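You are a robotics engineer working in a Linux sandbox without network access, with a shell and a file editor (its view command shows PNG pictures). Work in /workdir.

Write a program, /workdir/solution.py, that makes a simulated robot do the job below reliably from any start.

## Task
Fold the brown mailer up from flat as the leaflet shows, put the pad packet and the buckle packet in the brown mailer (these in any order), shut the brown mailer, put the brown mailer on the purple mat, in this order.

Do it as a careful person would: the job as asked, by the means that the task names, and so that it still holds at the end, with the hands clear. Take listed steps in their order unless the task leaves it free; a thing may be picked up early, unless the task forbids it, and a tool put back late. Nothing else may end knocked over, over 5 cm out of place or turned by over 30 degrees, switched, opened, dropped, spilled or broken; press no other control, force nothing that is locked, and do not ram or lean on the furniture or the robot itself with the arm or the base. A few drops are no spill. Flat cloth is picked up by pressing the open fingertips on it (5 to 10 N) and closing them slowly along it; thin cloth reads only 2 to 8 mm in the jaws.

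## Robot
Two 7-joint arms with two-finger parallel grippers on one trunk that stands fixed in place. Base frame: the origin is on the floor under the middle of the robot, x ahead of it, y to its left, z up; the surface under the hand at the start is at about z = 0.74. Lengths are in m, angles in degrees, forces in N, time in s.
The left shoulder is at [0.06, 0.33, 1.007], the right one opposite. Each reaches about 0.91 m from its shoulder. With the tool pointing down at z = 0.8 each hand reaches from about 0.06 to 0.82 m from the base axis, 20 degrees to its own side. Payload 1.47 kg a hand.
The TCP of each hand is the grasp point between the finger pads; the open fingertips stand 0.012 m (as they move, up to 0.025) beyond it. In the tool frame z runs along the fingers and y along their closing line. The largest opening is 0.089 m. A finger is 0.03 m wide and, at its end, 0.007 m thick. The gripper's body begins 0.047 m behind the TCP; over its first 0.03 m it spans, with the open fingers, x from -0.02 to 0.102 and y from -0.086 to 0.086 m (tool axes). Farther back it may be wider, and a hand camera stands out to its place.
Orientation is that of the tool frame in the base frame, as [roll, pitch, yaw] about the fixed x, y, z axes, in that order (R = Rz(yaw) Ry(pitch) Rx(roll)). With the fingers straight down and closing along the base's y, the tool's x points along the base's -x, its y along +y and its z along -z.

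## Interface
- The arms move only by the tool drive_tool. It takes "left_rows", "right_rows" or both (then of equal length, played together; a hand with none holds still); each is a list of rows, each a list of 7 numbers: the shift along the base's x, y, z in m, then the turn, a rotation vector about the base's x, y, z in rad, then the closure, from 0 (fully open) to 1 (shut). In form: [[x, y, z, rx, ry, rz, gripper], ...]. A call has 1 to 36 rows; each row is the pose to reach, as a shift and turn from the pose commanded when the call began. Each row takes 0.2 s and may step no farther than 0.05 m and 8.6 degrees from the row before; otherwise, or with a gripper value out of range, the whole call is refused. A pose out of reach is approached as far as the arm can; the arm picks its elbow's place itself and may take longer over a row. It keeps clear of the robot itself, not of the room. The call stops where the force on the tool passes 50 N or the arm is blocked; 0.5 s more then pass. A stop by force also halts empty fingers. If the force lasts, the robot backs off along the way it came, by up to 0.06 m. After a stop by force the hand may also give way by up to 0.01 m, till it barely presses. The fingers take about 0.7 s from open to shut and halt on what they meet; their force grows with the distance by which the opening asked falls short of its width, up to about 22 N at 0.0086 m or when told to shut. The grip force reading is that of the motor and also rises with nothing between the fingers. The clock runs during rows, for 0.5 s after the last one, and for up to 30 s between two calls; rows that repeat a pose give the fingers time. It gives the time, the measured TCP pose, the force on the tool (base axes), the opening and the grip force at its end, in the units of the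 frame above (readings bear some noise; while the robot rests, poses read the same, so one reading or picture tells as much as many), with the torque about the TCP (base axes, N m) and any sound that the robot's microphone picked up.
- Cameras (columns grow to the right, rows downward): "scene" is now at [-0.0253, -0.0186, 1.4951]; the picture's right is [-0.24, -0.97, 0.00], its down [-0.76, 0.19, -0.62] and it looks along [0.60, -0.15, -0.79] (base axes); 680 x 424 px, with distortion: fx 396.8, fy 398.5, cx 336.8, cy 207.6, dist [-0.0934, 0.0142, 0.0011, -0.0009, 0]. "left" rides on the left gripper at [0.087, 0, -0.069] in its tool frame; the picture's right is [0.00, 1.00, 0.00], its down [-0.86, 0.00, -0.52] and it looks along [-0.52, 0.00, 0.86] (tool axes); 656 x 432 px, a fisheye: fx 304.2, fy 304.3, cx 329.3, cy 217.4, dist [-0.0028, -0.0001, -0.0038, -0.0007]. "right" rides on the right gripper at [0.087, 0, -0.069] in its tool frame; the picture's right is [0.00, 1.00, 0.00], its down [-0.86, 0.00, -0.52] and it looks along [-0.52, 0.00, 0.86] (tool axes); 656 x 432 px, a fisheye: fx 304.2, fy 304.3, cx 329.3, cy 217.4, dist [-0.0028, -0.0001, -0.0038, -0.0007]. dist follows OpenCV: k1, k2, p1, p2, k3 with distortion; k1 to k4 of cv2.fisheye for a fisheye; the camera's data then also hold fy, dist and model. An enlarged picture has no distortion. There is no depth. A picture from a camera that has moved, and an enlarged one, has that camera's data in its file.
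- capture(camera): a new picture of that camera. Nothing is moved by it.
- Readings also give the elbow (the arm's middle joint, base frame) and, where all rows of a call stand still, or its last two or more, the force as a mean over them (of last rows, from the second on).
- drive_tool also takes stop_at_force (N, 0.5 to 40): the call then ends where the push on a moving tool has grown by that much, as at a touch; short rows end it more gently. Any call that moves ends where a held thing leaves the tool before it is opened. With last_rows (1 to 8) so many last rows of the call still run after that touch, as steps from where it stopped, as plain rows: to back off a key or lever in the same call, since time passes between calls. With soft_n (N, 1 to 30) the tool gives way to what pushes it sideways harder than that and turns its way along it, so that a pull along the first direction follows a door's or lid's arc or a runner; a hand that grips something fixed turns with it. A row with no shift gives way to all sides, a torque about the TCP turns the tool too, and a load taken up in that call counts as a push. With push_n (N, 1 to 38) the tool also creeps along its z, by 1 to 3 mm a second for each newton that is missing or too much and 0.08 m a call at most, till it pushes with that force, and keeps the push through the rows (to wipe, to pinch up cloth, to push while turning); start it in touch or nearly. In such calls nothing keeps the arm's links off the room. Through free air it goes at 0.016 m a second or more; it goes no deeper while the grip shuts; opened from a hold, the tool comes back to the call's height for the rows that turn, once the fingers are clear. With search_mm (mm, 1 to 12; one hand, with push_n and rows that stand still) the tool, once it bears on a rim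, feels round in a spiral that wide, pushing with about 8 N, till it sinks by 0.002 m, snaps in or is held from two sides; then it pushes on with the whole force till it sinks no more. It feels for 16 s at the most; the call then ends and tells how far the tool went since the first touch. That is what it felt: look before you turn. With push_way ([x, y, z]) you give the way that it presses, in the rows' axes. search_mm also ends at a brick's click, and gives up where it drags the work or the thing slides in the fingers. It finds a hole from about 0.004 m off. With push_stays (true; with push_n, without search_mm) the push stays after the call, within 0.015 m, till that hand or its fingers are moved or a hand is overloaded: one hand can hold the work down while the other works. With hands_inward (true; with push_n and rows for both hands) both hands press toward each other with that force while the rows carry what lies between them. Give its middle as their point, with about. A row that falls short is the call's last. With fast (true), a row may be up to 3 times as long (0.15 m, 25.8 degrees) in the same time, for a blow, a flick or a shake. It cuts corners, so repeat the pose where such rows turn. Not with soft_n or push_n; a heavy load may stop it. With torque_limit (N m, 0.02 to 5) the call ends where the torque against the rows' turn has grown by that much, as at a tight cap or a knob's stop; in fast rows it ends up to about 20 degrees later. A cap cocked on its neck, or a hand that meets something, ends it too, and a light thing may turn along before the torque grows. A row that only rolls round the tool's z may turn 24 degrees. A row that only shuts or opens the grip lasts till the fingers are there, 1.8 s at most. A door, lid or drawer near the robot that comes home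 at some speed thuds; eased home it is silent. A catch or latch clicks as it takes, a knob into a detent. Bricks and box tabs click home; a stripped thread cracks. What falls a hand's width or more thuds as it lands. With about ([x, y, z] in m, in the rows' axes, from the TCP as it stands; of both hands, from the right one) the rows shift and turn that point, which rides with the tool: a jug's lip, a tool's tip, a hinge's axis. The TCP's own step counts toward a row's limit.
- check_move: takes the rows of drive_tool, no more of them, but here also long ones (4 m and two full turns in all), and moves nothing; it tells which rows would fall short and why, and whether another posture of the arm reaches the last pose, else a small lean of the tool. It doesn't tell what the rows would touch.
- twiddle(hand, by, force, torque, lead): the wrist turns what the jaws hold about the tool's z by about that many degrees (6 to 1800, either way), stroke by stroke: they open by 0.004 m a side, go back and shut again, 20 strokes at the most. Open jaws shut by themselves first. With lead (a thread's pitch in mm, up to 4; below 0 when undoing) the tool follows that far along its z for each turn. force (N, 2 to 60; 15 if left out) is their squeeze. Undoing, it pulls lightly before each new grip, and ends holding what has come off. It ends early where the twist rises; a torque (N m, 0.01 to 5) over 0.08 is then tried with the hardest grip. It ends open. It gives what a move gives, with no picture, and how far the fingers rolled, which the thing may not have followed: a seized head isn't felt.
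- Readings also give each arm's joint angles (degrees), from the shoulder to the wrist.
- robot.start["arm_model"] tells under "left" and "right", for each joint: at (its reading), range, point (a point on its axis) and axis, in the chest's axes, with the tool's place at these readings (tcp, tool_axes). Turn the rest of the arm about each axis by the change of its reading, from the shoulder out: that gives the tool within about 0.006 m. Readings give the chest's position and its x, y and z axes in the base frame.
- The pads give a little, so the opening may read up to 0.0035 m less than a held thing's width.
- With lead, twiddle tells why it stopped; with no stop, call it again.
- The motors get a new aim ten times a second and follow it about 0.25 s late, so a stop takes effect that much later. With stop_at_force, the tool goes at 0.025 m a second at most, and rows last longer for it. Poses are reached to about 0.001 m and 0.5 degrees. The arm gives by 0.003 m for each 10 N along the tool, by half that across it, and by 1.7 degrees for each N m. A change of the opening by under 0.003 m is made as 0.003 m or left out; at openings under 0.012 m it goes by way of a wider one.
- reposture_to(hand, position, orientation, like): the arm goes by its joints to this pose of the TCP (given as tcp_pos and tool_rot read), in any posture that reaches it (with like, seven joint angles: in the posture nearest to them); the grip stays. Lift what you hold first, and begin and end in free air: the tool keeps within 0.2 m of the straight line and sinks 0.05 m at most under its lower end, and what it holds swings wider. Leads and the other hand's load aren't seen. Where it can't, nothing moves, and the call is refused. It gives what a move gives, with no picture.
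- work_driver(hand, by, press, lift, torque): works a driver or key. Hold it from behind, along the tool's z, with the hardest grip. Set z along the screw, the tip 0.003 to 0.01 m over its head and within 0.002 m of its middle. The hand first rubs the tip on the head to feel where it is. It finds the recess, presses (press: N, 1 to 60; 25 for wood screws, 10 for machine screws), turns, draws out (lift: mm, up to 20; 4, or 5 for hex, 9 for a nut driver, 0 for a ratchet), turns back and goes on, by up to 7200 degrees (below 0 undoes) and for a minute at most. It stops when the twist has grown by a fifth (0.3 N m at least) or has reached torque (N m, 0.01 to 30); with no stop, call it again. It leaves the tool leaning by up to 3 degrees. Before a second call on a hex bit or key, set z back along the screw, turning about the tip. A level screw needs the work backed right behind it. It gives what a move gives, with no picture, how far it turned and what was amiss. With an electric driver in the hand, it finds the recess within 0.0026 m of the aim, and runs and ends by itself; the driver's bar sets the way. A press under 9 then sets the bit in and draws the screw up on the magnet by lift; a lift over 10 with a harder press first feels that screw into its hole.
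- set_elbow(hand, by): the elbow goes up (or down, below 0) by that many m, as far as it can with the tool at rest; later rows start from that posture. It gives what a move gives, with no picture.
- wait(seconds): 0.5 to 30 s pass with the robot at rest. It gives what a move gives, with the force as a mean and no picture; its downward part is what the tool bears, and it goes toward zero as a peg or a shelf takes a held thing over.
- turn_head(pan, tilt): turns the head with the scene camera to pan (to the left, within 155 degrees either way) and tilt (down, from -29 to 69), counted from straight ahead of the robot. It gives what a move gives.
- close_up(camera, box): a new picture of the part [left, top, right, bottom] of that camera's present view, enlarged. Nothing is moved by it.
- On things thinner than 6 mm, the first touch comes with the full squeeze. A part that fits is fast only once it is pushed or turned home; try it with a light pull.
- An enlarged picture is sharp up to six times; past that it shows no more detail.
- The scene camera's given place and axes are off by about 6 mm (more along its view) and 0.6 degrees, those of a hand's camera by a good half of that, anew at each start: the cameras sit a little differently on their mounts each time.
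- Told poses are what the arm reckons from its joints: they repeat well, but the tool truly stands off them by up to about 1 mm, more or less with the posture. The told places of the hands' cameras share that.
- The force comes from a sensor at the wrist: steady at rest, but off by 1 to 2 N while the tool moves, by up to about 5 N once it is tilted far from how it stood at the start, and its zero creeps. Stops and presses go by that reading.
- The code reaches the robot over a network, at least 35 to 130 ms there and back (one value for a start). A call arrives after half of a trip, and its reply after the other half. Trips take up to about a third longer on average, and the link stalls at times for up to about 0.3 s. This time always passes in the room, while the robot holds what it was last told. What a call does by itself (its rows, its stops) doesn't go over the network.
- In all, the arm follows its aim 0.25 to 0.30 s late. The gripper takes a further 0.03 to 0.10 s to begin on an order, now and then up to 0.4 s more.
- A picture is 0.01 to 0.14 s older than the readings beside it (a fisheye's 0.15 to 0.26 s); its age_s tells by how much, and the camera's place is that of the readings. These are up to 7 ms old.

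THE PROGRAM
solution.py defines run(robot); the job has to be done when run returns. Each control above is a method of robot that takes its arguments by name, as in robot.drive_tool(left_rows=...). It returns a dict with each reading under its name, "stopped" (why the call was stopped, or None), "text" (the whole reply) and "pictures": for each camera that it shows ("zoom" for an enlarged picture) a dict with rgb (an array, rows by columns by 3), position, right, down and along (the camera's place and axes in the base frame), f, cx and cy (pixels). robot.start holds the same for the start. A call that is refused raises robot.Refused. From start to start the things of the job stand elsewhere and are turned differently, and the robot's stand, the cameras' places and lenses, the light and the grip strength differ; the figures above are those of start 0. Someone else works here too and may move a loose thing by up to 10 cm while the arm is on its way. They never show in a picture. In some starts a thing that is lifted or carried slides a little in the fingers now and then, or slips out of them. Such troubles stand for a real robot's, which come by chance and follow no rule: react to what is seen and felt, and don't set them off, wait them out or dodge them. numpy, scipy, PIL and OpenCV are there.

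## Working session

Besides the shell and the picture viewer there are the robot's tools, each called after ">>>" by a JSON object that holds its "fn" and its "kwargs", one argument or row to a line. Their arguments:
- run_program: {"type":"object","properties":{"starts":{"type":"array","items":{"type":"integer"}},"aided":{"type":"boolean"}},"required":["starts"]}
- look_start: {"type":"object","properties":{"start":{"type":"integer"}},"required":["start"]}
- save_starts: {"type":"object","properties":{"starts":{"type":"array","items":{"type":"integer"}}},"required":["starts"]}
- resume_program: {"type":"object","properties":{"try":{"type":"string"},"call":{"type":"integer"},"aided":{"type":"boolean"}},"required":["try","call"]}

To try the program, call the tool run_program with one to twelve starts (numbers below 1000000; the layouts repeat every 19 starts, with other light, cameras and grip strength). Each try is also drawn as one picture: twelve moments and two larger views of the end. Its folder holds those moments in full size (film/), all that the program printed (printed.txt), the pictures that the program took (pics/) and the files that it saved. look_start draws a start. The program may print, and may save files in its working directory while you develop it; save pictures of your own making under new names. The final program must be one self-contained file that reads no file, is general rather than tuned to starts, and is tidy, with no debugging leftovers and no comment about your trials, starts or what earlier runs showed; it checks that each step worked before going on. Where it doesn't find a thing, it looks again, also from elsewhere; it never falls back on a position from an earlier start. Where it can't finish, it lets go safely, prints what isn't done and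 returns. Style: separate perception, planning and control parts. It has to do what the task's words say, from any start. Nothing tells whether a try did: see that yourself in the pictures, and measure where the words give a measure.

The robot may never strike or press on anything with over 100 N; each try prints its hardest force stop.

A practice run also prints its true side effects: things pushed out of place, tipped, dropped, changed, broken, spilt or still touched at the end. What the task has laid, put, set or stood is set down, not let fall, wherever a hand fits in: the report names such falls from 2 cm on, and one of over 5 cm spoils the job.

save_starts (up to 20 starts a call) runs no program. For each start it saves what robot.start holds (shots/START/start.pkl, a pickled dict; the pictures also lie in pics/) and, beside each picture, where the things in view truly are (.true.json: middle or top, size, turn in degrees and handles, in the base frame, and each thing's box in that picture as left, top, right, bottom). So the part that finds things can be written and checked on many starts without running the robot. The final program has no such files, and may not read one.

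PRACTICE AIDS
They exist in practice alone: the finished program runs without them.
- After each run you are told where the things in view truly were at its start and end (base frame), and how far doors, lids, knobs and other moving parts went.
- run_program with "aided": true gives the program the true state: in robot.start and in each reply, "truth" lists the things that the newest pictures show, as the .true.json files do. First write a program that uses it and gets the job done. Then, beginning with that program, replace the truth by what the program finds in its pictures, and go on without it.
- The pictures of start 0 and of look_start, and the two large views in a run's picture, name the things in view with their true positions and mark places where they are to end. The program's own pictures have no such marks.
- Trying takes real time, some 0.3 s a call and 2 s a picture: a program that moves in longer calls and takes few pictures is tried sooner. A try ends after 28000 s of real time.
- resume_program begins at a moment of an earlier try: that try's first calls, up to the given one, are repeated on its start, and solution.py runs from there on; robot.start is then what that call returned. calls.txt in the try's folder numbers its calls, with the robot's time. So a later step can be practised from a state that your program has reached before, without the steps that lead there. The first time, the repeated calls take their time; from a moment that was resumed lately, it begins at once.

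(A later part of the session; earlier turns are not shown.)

```bash
cd /workdir && ls && cat mk && wc src/*.py
```

```text
__pycache__
dev
dump.py
ed
geo.py
last.sh
log.sh
mk
mv.sh
ortho.py
pics
runs
shots
solution.py
src
start0
sub.py
sum.sh
tile.py
#!/bin/bash
# mk final | mk "cfg python" [run step]
cd /workdir; cat src/[a-e]_*.py > solution.py
if [ "$1" != final ]; then cat dev/wrap.py >> solution.py; [ -f dev/hook.py ] && cat dev/hook.py >> solution.py; echo "CFG.update($1)" >> solution.py
 if [ -n "$2" ]; then l=$(grep "'what': '[a-z ]*$3" runs/$2*/states.txt | head -1); echo "CFG.update(resume=$l)" >> solution.py; base=$(cat runs/$2*/base 2>/dev/null || echo 0); echo "resume at call $(( $(echo "$l" | sed "s/{'n': \([0-9]*\).*/\1/") + base ))"; fi
fi; python3 -m py_compile solution.py
  156   661  5549 src/a_geometry.py
  527  2978 26006 src/b_perception.py
  556  3368 24463 src/c_planning.py
  227  1064 10438 src/d_control.py
  558  2166 24260 src/e_job.py
 2024 10237 90716 total
```

```bash
cd /workdir && cat src/e_job.py
```

```text
# ================================================================================================
# The job
# ================================================================================================

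class Job:
    """The steps of the job, each checked by eye or by feel and tried again where it failed."""

    def __init__(self, robot):
        self.arms, self.eyes = Arms(robot), Eyes(robot)
        self.route = []
        self.steps = [
            ("look the bench over", self.look_over),
            ("lay the blank out", self.lay_out),
            ("measure the blank", lambda: self.calibrate(self.work_place)),
            ("fold the front wall up", self.fold_front),
            ("fold the back wall up", self.fold_back),
            ("fold the right ears in", lambda: self.fold_ears(RIGHT)),
            ("roll the right wall over", lambda: self.roll_side(RIGHT)),
            ("fold the left ears in", lambda: self.fold_ears(LEFT)),
            ("roll the left wall over", lambda: self.roll_side(LEFT)),
            ("square the walls", self.square_walls),
            ("lock the left wall", lambda: self.lock_side(LEFT)),
            ("lock the right wall", lambda: self.lock_side(RIGHT)),
            ("put the buckle packet in", lambda: self.pack("buckle")),
            ("put the pad packet in", lambda: self.pack("pad")),
            ("fold the tuck flap", self.fold_tuck),
            ("fold the right wing", lambda: self.fold_wing(RIGHT)),
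            ("fold the left wing", lambda: self.fold_wing(LEFT)),
            ("shut the lid", self.shut),
            ("put the mailer on the mat", self.dispatch),
        ]
        self.holds = {}
        self.shapes = dict.fromkeys(HAND, "flat")
        self.mat = self.work_place = self.tray_place = self.pivot = None

    def run(self):
        while self.steps:
            self.attempt(self.steps[0][1])
            self.steps.pop(0)

    def attempt(self, step, tries=4):
        for tries_left in reversed(range(tries)):
            try:
                return step()
            except Hitch as hitch:
                if not tries_left:
                    raise GiveUp(hitch) from hitch
                self.withdraw()

    def withdraw(self, fully=False):
        """Take the hands out of the way. A wall that would spring open stays pinched."""
        arms = self.arms
        for side in HAND:
            if side not in self.holds:
                arms.retreat(side)
        self.let_go(*[side for side, hold in reversed(self.holds.items())
                      if fully or hold is not WALL_PINCH or not arms.on_wall(side)])

    # --- Looking --------------------------------------------------------------------------------

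    def find(self, what, finder):
        found = self.eyes.search(finder)
        if found is None:
            raise Hitch(f"the {what} is not in sight")
        return found

    def locate(self):
        """Look at the mailer and take its frame for the moves to come."""
        self.eyes.inspect()
        if not self.eyes.track():
            self.withdraw()
            self.arms.frame = self.find("mailer", self.eyes.find_mailer)
            raise Hitch("the mailer is not where it was")
        self.arms.frame = self.eyes.mailer.place

    def shift_to(self, place):
        """Take the frame in which the mailer will stand once the hands have moved it."""
        self.arms.frame, self.eyes.mailer = place, Mailer(place, self.eyes.mailer.folds)

    def fold(self, name):
        return self.eyes.mailer.folds.get(name, 0)

    # --- Holding --------------------------------------------------------------------------------

    def hold_down(self, spot, force, posture=None):
        """Press the card on the table with the left hand."""
        arms = self.arms
        if self.holds.get(LEFT) is spot:
            return
        arms.repose(LEFT, spot.moved(-70, -10, 130), posture)
        self.locate()
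        arms.follow(LEFT, [spot.moved(z=80)])
        arms.press(LEFT, spot, force)
        self.holds[LEFT] = spot

    def hold_wall(self, side):
        """Pinch a finished side wall."""
        arms = self.arms
        if self.holds.get(side) is WALL_GRIP:
            return
        self.let_go(*HAND)
        above = WALL_GRIP.but(gap=30).backed(75)
        arms.repose(side, above.moved(80, 0, 20).on(side), WIDE_POSTURE)
        self.locate()
        arms.follow(side, on_side(side, [above, above.backed(-25)]))
        arms.probe({side: [WALL_GRIP.but(gap=30).on(side)]})
        arms.follow(side, on_side(side, [WALL_GRIP.but(gap=gap) for gap in (14, 0, 0, 0)]))
        self.holds[side] = WALL_GRIP
        if not arms.on_wall(side):
            raise Hitch("the wall is not between the fingers")
        self.settle(side, 4)

    def centre_tray(self, tolerance):
        """Leave the finished tray at its place, with the hands off it."""
        if not self.eyes.mailer.place.near(self.tray_place, tolerance, 8):
            self.let_go(*HAND)
            self.hold_wall(RIGHT)
        self.let_go(*HAND)

    def settle(self, side, depth):
        """Bear down on a pinched wall, after drawing the tray to its place if it has strayed."""
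        arms, grip = self.arms, self.holds[side].on(side)
        if -side not in self.holds and not arms.frame.near(self.tray_place, 10, 3.5):
            self.shift_to(self.tray_place)
            arms.follow(side, [grip], step=6, swing=2)
        arms.follow(side, [grip.moved(z=-depth)])

    def let_go(self, *sides):
        """Take holding hands off the mailer and out of the way."""
        arms = self.arms
        for side in filter(self.holds.get, sides):
            spot = self.holds.pop(side)
            if spot is WALL_GRIP or spot is WALL_PINCH:
                eased = arms.aimed(side).but(*arms.relaxed(side).tip)
                opened = eased.but(gap=30 if spot is WALL_GRIP else 84)
                arms.follow(side, [eased, opened, opened, opened.backed(85)])
            else:
                arms.lift(side, 85)
            arms.follow(side, [arms.aimed(side).but(x=170 * side, z=120).moved(y=-15)])
            arms.stand_aside(side)
            if spot is WALL_PINCH:
                self.read_side(side)

    # --- Laying the blank out -------------------------------------------------------------------

    def look_over(self):
        self.arms.clear_view(*HAND)
        self.eyes.face_bench()
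        self.choose_places()
        self.calibrate(self.work_place)
        self.arms.clear_view(*HAND)
        self.choose_places()

    def choose_places(self):
        self.mat = self.find("mat", Plan.mat)
        depth, front = self.eyes.plan.free_depth(-200, 160), self.eyes.plan.corners[0, 1]
        self.work_place, self.tray_place = work_place(self.mat, depth, front), tray_place(depth)
        self.pivot = turning_point(self.work_place, depth, front)

    def calibrate(self, place):
        """Show the blank to all the cameras, from over a place."""
        arms, eyes = self.arms, self.eyes
        self.find("blank", eyes.find_mailer)
        arms.frame, views = place, []
        first, last = CALIBRATION_POSES
        for side in HAND:
            arms.repose(side, first.on(side), WIDE_POSTURE)
        for path in ([first], [Pose((first.tip + last.tip) / 2, aim(155)), last]):
            arms.move({side: on_side(side, path + path[-1:] * 2) for side in HAND},
                      swing=16, fast=True)
            views += [eyes.view(camera) for camera in HAND.values()]
        arms.stand_aside(*HAND)
        if not eyes.calibrate(views):
            raise Hitch("the cameras do not agree on the blank")

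    def lay_out(self):
        """Slide the blank to the work place, after taking any packet out of its way."""
        arms, eyes = self.arms, self.eyes
        for tolerance in (12, 20, 20, 20, 25, 30):
            arms.clear_view(*HAND)
            start = self.find("blank", eyes.find_mailer)
            self.route = drag_route(start, self.pivot, self.work_place)
            for name, centre in eyes.plan.packets().items():
                if clearance(centre, self.route) < 45:
                    self.attempt(lambda: self.park(name, self.pick(name)))
            if start.near(self.work_place, tolerance, 4):
                return
            arms.frame, paths = BENCH, drag_stroke(start, self.pivot, self.work_place)
            for side, path in paths.items():
                arms.repose(side, path[0].moved(z=70))
            arms.move({side: path[:1] * 2 for side, path in paths.items()})
            if self.find("blank", eyes.find_mailer).near(start, 10, 4):
                arms.move(paths, step=3)
        raise Hitch("the blank does not slide")

    def tow(self, place):
        """Draw the mailer to a place by its front wall, unless it is there."""
        arms = self.arms
        self.let_go(*HAND)
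        self.locate()
        if arms.frame.near(place, 18, 6):
            return
        over = FRONT_PINCH.but(z=75, gap=50)
        come = [over.moved(90, -15, 45), over.moved(y=-6)]
        arms.follow(RIGHT, come)
        arms.probe({RIGHT: [FRONT_PINCH.but(gap=50).moved(y=-4)]})
        arms.follow(RIGHT, [FRONT_PINCH.but(gap=gap) for gap in (25, 10, 0, 0, 0)])
        self.shift_to(place)
        arms.follow(RIGHT, [FRONT_PINCH], step=6, swing=2)
        arms.follow(RIGHT, [FRONT_PINCH.but(gap=gap) for gap in (10, 30, 50)] + come[::-1])
        arms.stand_aside(RIGHT)
        self.locate()

    # --- Folding the tray -----------------------------------------------------------------------

    def read_wall(self, name):
        """The angle of the front or back wall. Overbending it has turned its ears outward."""
        self.eyes.inspect()
        return self.eyes.read({
            angle: {name: angle, **{f"{word} {name} ear": -25 * (angle > 60)
                                    for word in HAND.values()}} for angle in range(0, 111, 2)})

    def fold_front(self):
        arms = self.arms
        if not self.eyes.mailer.place.near(self.work_place, 32, 6):
            self.lay_out()
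        arms.frame = self.eyes.mailer.place
        self.hold_down(FRONT_HOLD, 30)
        self.locate()
        arms.repose(RIGHT, FRONT_PEEL.hover().moved(x=90))
        if self.fold("front") < 10:
            arms.crack(RIGHT, FRONT_PEEL)
            self.eyes.assume({"front": 13})
        else:
            arms.follow(RIGHT, [FRONT_PEEL.hover().moved(x=35)])
        arms.crease(RIGHT, *front_crease(), seconds=4)
        arms.stand_aside(RIGHT)
        self.let_go(*HAND)
        if self.read_wall("front") < 70:
            raise Hitch("the front wall does not stand")

    def fold_back(self):
        arms, eyes = self.arms, self.eyes
        angle = self.read_wall("back")
        if not eyes.mailer.place.near(self.work_place, 35, 8):
            self.tow(self.work_place)
        if angle < 25:
            self.hold_down(BACK_HOLD, 20, WIDE_POSTURE)
            self.locate()
            arms.repose(RIGHT, BACK_PEEL.hover().moved(x=60, y=-40))
            arms.crack(RIGHT, BACK_PEEL)
            arms.raise_flap(RIGHT, BACK_PEEL, 95)
            came_up = arms.force(RIGHT)[1] > 1
            arms.follow(RIGHT, back_release())
            if not came_up:
                raise Hitch("the back wall did not come up")
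            eyes.assume({"back": 39})
            arms.lift(LEFT, 90)
            arms.follow(LEFT, [FLAP_HOLD.moved(z=90)])
            arms.press(LEFT, FLAP_HOLD, 25)
            self.holds[LEFT] = FLAP_HOLD
        else:
            self.hold_down(FLAP_HOLD, 25)
            arms.repose(RIGHT, Pose((220, 60, 190), aim(0)))
        arms.crease(RIGHT, *back_crease(min(self.fold("back") - 3, 70)), seconds=4)
        arms.stand_aside(RIGHT)
        self.let_go(*HAND)
        if self.read_wall("back") < 82:
            raise Hitch("the back wall does not stand")
        eyes.read_fold("front", 60, 100, 2)

    def hold_for(self, side):
        """Steady the tray while the hand of a side builds that side."""
        if -side in self.holds:
            return
        if self.shapes[-side] == "rolled":
            self.hold_wall(-side)
        elif side == RIGHT:
            self.tow(self.tray_place._replace(x=self.work_place.x))
            self.hold_down(FLOOR_HOLD, 18, WIDE_POSTURE)
        else:
            self.roll_side(RIGHT)

    def fold_ears(self, side):
        arms, eyes = self.arms, self.eyes
        ears = {1: f"{HAND[side]} back ear", -1: f"{HAND[side]} front ear"}
        self.hold_for(side)
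        self.locate()
        for way, name in ears.items():
            if self.fold(name) < 75:
                come, bend, leave = ear_crease(side, way)
                arms.crease(side, come + bend, leave, seconds=3.5)
        if self.shapes[-side] != "rolled":
            arms.follow(side, back_nudge(side, 84))
        arms.stand_aside(side)
        eyes.assume(dict.fromkeys(ears.values(), 92))
        eyes.inspect()
        eyes.read_fold("back", 64, 100, 2)
        eyes.read_fold("front", 64, 100, 2)
        if min([eyes.read_fold(name, -40, 120, 4) for name in ears.values()]) < 75:
            raise Hitch("an ear does not stay folded")

    def read_side(self, side):
        self.eyes.inspect()
        self.shapes[side] = self.eyes.read({name: roll_folds(side, name) for name in ROLL_SHAPES})
        return self.shapes[side]

    def roll_side(self, side):
        """Roll a side wall over its ears and keep it pinched."""
        arms, peel = self.arms, SIDE_PEEL[side]
        if side in self.holds:
            return
        shape = self.read_side(side)
        self.hold_for(side)
        self.locate()
        if shape in ("flat", "cracked", "sagging"):
            arms.follow(side, [peel.hover()])
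            arms.tare(side)
            if shape == "flat":
                arms.crack(side, peel)
            arms.raise_flap(side, peel, 100)
            arms.crease(side, *roll_over(side), seconds=2)
        if shape == "rolled":
            arms.follow(side, [WALL_PINCH.but(z=z, gap=30).on(side) for z in (110, 24)])
            arms.follow(side, [WALL_PINCH.on(side)] * 4)
        else:
            arms.follow(side, roll_gather(side))
            arms.follow(side, roll_home(side))
        self.holds[side] = WALL_PINCH
        if not arms.on_wall(side):
            raise Hitch("the side wall did not close")
        self.eyes.assume(roll_folds(side, "rolled"))
        if self.holds[-side] is FLOOR_HOLD:
            self.let_go(-side)
        self.settle(side, 6)

    def square_walls(self):
        """Push the front and back walls upright, so that their ears sink under the crests."""
        arms, eyes = self.arms, self.eyes
        self.hold_for(LEFT)
        self.let_go(LEFT)
        self.locate()
        for good_enough in (84, 78):
            arms.follow(LEFT, back_nudge(LEFT, 97) + front_nudge(LEFT, 97))
            arms.stand_aside(LEFT)
            eyes.inspect()
            if min(eyes.read_fold(name, 70, 100, 2) for name in ("back", "front")) >= good_enough:
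                return
        raise Hitch("the walls lean outward")

    def lock_side(self, side):
        """Draw the liner's tab into the floor by sliding the pinch down, then press it home."""
        arms = self.arms
        self.roll_side(side)
        for _ in range(9):
            arms.follow(side, [arms.aimed(side).moved(*arms.force(side)[:2] / 2, -2.5)] * 4)
            if arms.heard("click"):
                break
        else:
            arms.wait(6)
        self.let_go(side)
        if self.shapes[side] == "rolled":
            self.locate()
            arms.follow(side, [CREST_PRESS.moved(z=50).on(side)])
            arms.press(side, CREST_PRESS.on(side), 20)
            self.holds[side] = CREST_PRESS
            arms.wait(2)
            self.let_go(side)
            self.eyes.assume({"front": 90, "back": 90})
        if self.read_side(side) != "rolled":
            raise Hitch("the side wall did not lock")

    # --- Handling the packets -------------------------------------------------------------------

    def obstacles(self, name, place):
        """Points of the tall things and of the low things around a packet."""
        plan = self.eyes.plan
        low = [CARD.edges(self.eyes.mailer)[0]]
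        tall = np.r_[low[0], plan.leaflet_points[::23] + 90 * Z]
        for other, centre in plan.packets().items():
            if other != name and np.linalg.norm(centre - place.origin) < 130:
                neighbour = self.eyes.find_packet(plan, other) or Place(*centre[:2], place.yaw)
                low.append(footprint(other, neighbour))
        return tall, np.concatenate(low)

    def pick(self, name):
        """Take a packet in the left hand and lift it off the table. Gives the grasp."""
        arms, eyes = self.arms, self.eyes
        arms.frame = BENCH
        arms.clear_view(LEFT)
        rough = self.find(f"{name} packet", lambda plan: eyes.find_packet(plan, name))
        grasp = choose_grasp(name, rough, *self.obstacles(name, rough))
        gap = grasp.opening
        arms.repose(LEFT, grasp.pose(rough.x, rough.y).moved(z=90))
        arms.follow(LEFT, [grasp.pose(rough.x, rough.y).moved(z=35).but(gap=gap)] * 2)
        place, clarity = fit_packet(eyes.view("left"), name, rough)
        if clarity < CLEAR_EDGES or abs(wrap(place.yaw - rough.yaw, 180)) > 20:
            raise Hitch(f"the {name} packet is not where it was")
        grasp = grasp._replace(camera=grasp.camera + wrap(place.yaw - grasp.camera, 90))
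        spot = grasp.pose(place.x, place.y).but(gap=gap)
        arms.follow(LEFT, [spot.moved(z=22)])
        arms.probe({LEFT: [spot]})
        held = spot.but(gap=grasp.width - 10)
        arms.follow(LEFT, [held.moved(z=z) for z in (0, 0, 0, 0, 8, CARRYING_HEIGHT)], holding=True)
        if abs(arms.gap(LEFT) - grasp.width) > 5:
            raise Hitch(f"the {name} packet is not in the fingers")
        return grasp

    def set_down(self, pose):
        """Lower the held packet to a pose and let go. Tells whether it got far enough down."""
        arms, start = self.arms, self.arms.aimed(LEFT)
        arms.follow(LEFT, [pose.but(gap=start.gap)], step=5, holding=True, stop_at_force=5)
        if arms.aimed(LEFT).tip[2] > pose.tip[2] + 28:
            arms.follow(LEFT, [start], holding=True)
            return False
        opened = arms.aimed(LEFT).but(gap=arms.gap(LEFT) + 8)
        arms.follow(LEFT, [opened] * 4 + [opened.backed(20), opened.backed(85)])
        return True

    def park(self, name, grasp):
        """Put a held packet down out of the blank's way."""
        arms, plan = self.arms, self.eyes.plan
        others = [centre for other, centre in plan.packets().items() if other != name]
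        x, y, _ = parking_spot(arms.aimed(LEFT).tip, others, self.route, plan.corners)
        arms.follow(LEFT, [arms.aimed(LEFT).but(x, y)], step=25, holding=True)
        self.set_down(grasp.pose(x, y))

    def is_packed(self, name):
        self.arms.clear_view(LEFT)
        self.locate()
        return self.eyes.evidence.holds(self.eyes.mailer, name)

    def pack(self, name):
        arms = self.arms
        self.centre_tray(35)
        if self.is_packed(name):
            return
        grasp = self.pick(name)
        if grasp.lean != GRASP_LEAN or grasp.width != PACKET_SIZE[name][1]:
            self.park(name, grasp)
            grasp = self.pick(name)
        self.locate()
        start = arms.aimed(LEFT)
        path, berth = into_tray(name, start, grasp)
        path = [start] + [pose.but(gap=start.gap) for pose in path]
        arms.follow(LEFT, path, step=25, holding=True)
        if self.set_down(berth):
            arms.follow(LEFT, [arms.aimed(LEFT).but(-170, LANE_Y, 120)])
        else:
            arms.follow(LEFT, path[::-1], step=25, holding=True)
            self.set_down(start.moved(z=-CARRYING_HEIGHT))
        if not self.is_packed(name):
            raise Hitch(f"the {name} packet is not in the mailer")

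    # --- Shutting and carrying ------------------------------------------------------------------

    def fold_tuck(self):
        arms = self.arms
        self.hold_wall(LEFT)
        self.locate()
        come, bend, leave = tuck_crease(self.fold("tuck"))
        arms.repose(RIGHT, come[0].moved(x=30), TUCK_POSTURE)
        arms.follow(RIGHT, come)
        arms.crease(RIGHT, bend, leave, seconds=4)
        arms.stand_aside(RIGHT)
        self.eyes.inspect()
        if self.eyes.read_fold("tuck", 0, 100, 4) < 55:
            raise Hitch("the tuck flap does not stay folded")

    def fold_wing(self, side):
        arms = self.arms
        self.hold_wall(-side)
        self.locate()
        come, bend, leave = wing_crease(side)
        arms.repose(side, come[0], WING_POSTURE)
        arms.crease(side, come + bend, leave, seconds=4)
        arms.stand_aside(side)
        self.eyes.inspect()
        if self.eyes.read_fold(f"{HAND[side]} wing", 0, 120, 4) < 78:
            raise Hitch("the wing does not stay folded")

    def shut(self):
        arms = self.arms
        if self.fold("lid") < 84:
            self.lower_lid()
        self.locate()
        arms.follow(RIGHT, [SIDE_LOOK.moved(40, 0, 60)] + [SIDE_LOOK] * 3)
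        lid = self.eyes.read_lid("right")
        arms.stand_aside(RIGHT)
        if lid < 84:
            raise Hitch("the lid is not shut")

    def lower_lid(self):
        arms, eyes = self.arms, self.eyes
        self.centre_tray(14)
        come, steer, enter, press, leave = lid_shutting()
        arms.repose(RIGHT, CREST_HOLD.moved(80, -10, 60))
        self.locate()
        arms.follow(RIGHT, [CREST_HOLD.moved(*shift) for shift in (
            (30, -10, 50), (5, 0, 12), (0, 0, 3), (0, 0, 0), (0, 0, -3), (0, -1, -6))])
        self.holds[RIGHT] = CREST_HOLD
        arms.repose(LEFT, come[0])
        arms.follow(LEFT, come)
        arms.tare(LEFT)
        arms.follow(LEFT, steer, step=10)
        arms.follow(LEFT, enter, step=2.5)
        jammed = arms.force(LEFT)[2] > 13
        if not jammed:
            arms.follow(LEFT, press)
            arms.wait(3)
        arms.follow(LEFT, [arms.aimed(LEFT).moved(z=10)] + leave)
        arms.stand_aside(LEFT)
        self.let_go(*HAND)
        eyes.assume({"lid": 35, "tuck": 72} if jammed else {"lid": 90, "tuck": 88})

    def dispatch(self):
        arms, eyes = self.arms, self.eyes
        arms.clear_view(RIGHT)
        self.mat = eyes.survey().mat() or self.mat
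        goal = spot_on_mat(self.mat)
        start_lean, end_lean = carrying_lean(eyes.mailer.place), carrying_lean(goal)
        for side, pose in clamp(-40, start_lean, 60).items():
            arms.repose(side, pose, LEANING_POSTURE if side == LEFT else None)
        self.locate()
        start = arms.frame

        def both(pairs):
            arms.move({side: [pair[side] for pair in pairs] for side in HAND}, step=20)

        arms.probe({side: [pose] for side, pose in clamp(-12, start_lean).items()})
        arms.tare(RIGHT)
        both([clamp(squeeze, start_lean) for squeeze in (-2, 4.5, 4.5)])
        if arms.force(RIGHT)[0] < 3:
            raise Hitch("the hands do not bear on the mailer")
        both([clamp(4.5, start_lean, lift) for lift in (3, 8, 14)])
        arms.frame = BENCH
        both([{side: pose.out_of(Place(*(1 - s) * np.array(start) + s * np.array(goal)))
               for side, pose in clamp(4.5, start_lean + s * (end_lean - start_lean), 14).items()}
              for s in np.linspace(0, 1, 13)[1:]])
        self.shift_to(goal)
        both([clamp(squeeze, end_lean, lift) for squeeze, lift in (
            (4.5, 8), (4.5, 4), (4.5, 1), (4.5, 1), (0, 1), (-4, 1), (-14, 1), (-25, 100))])
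        arms.clear_view(*HAND)
        self.locate()
        if not arms.frame.near(eyes.survey().mat() or self.mat, 30, 10):
            raise Hitch("the mailer is not on the mat")


def run(robot):
    job = Job(robot)
    try:
        job.run()
    except (GiveUp, Hitch, robot.Refused) as trouble:
        print(f"Stopped: {trouble}. Not done: {', '.join(what for what, _ in job.steps)}.")
        try:
            job.withdraw(fully=True)
        except (Hitch, robot.Refused) as trouble:
            print(f"The hands could not be taken clear: {trouble}.")
```

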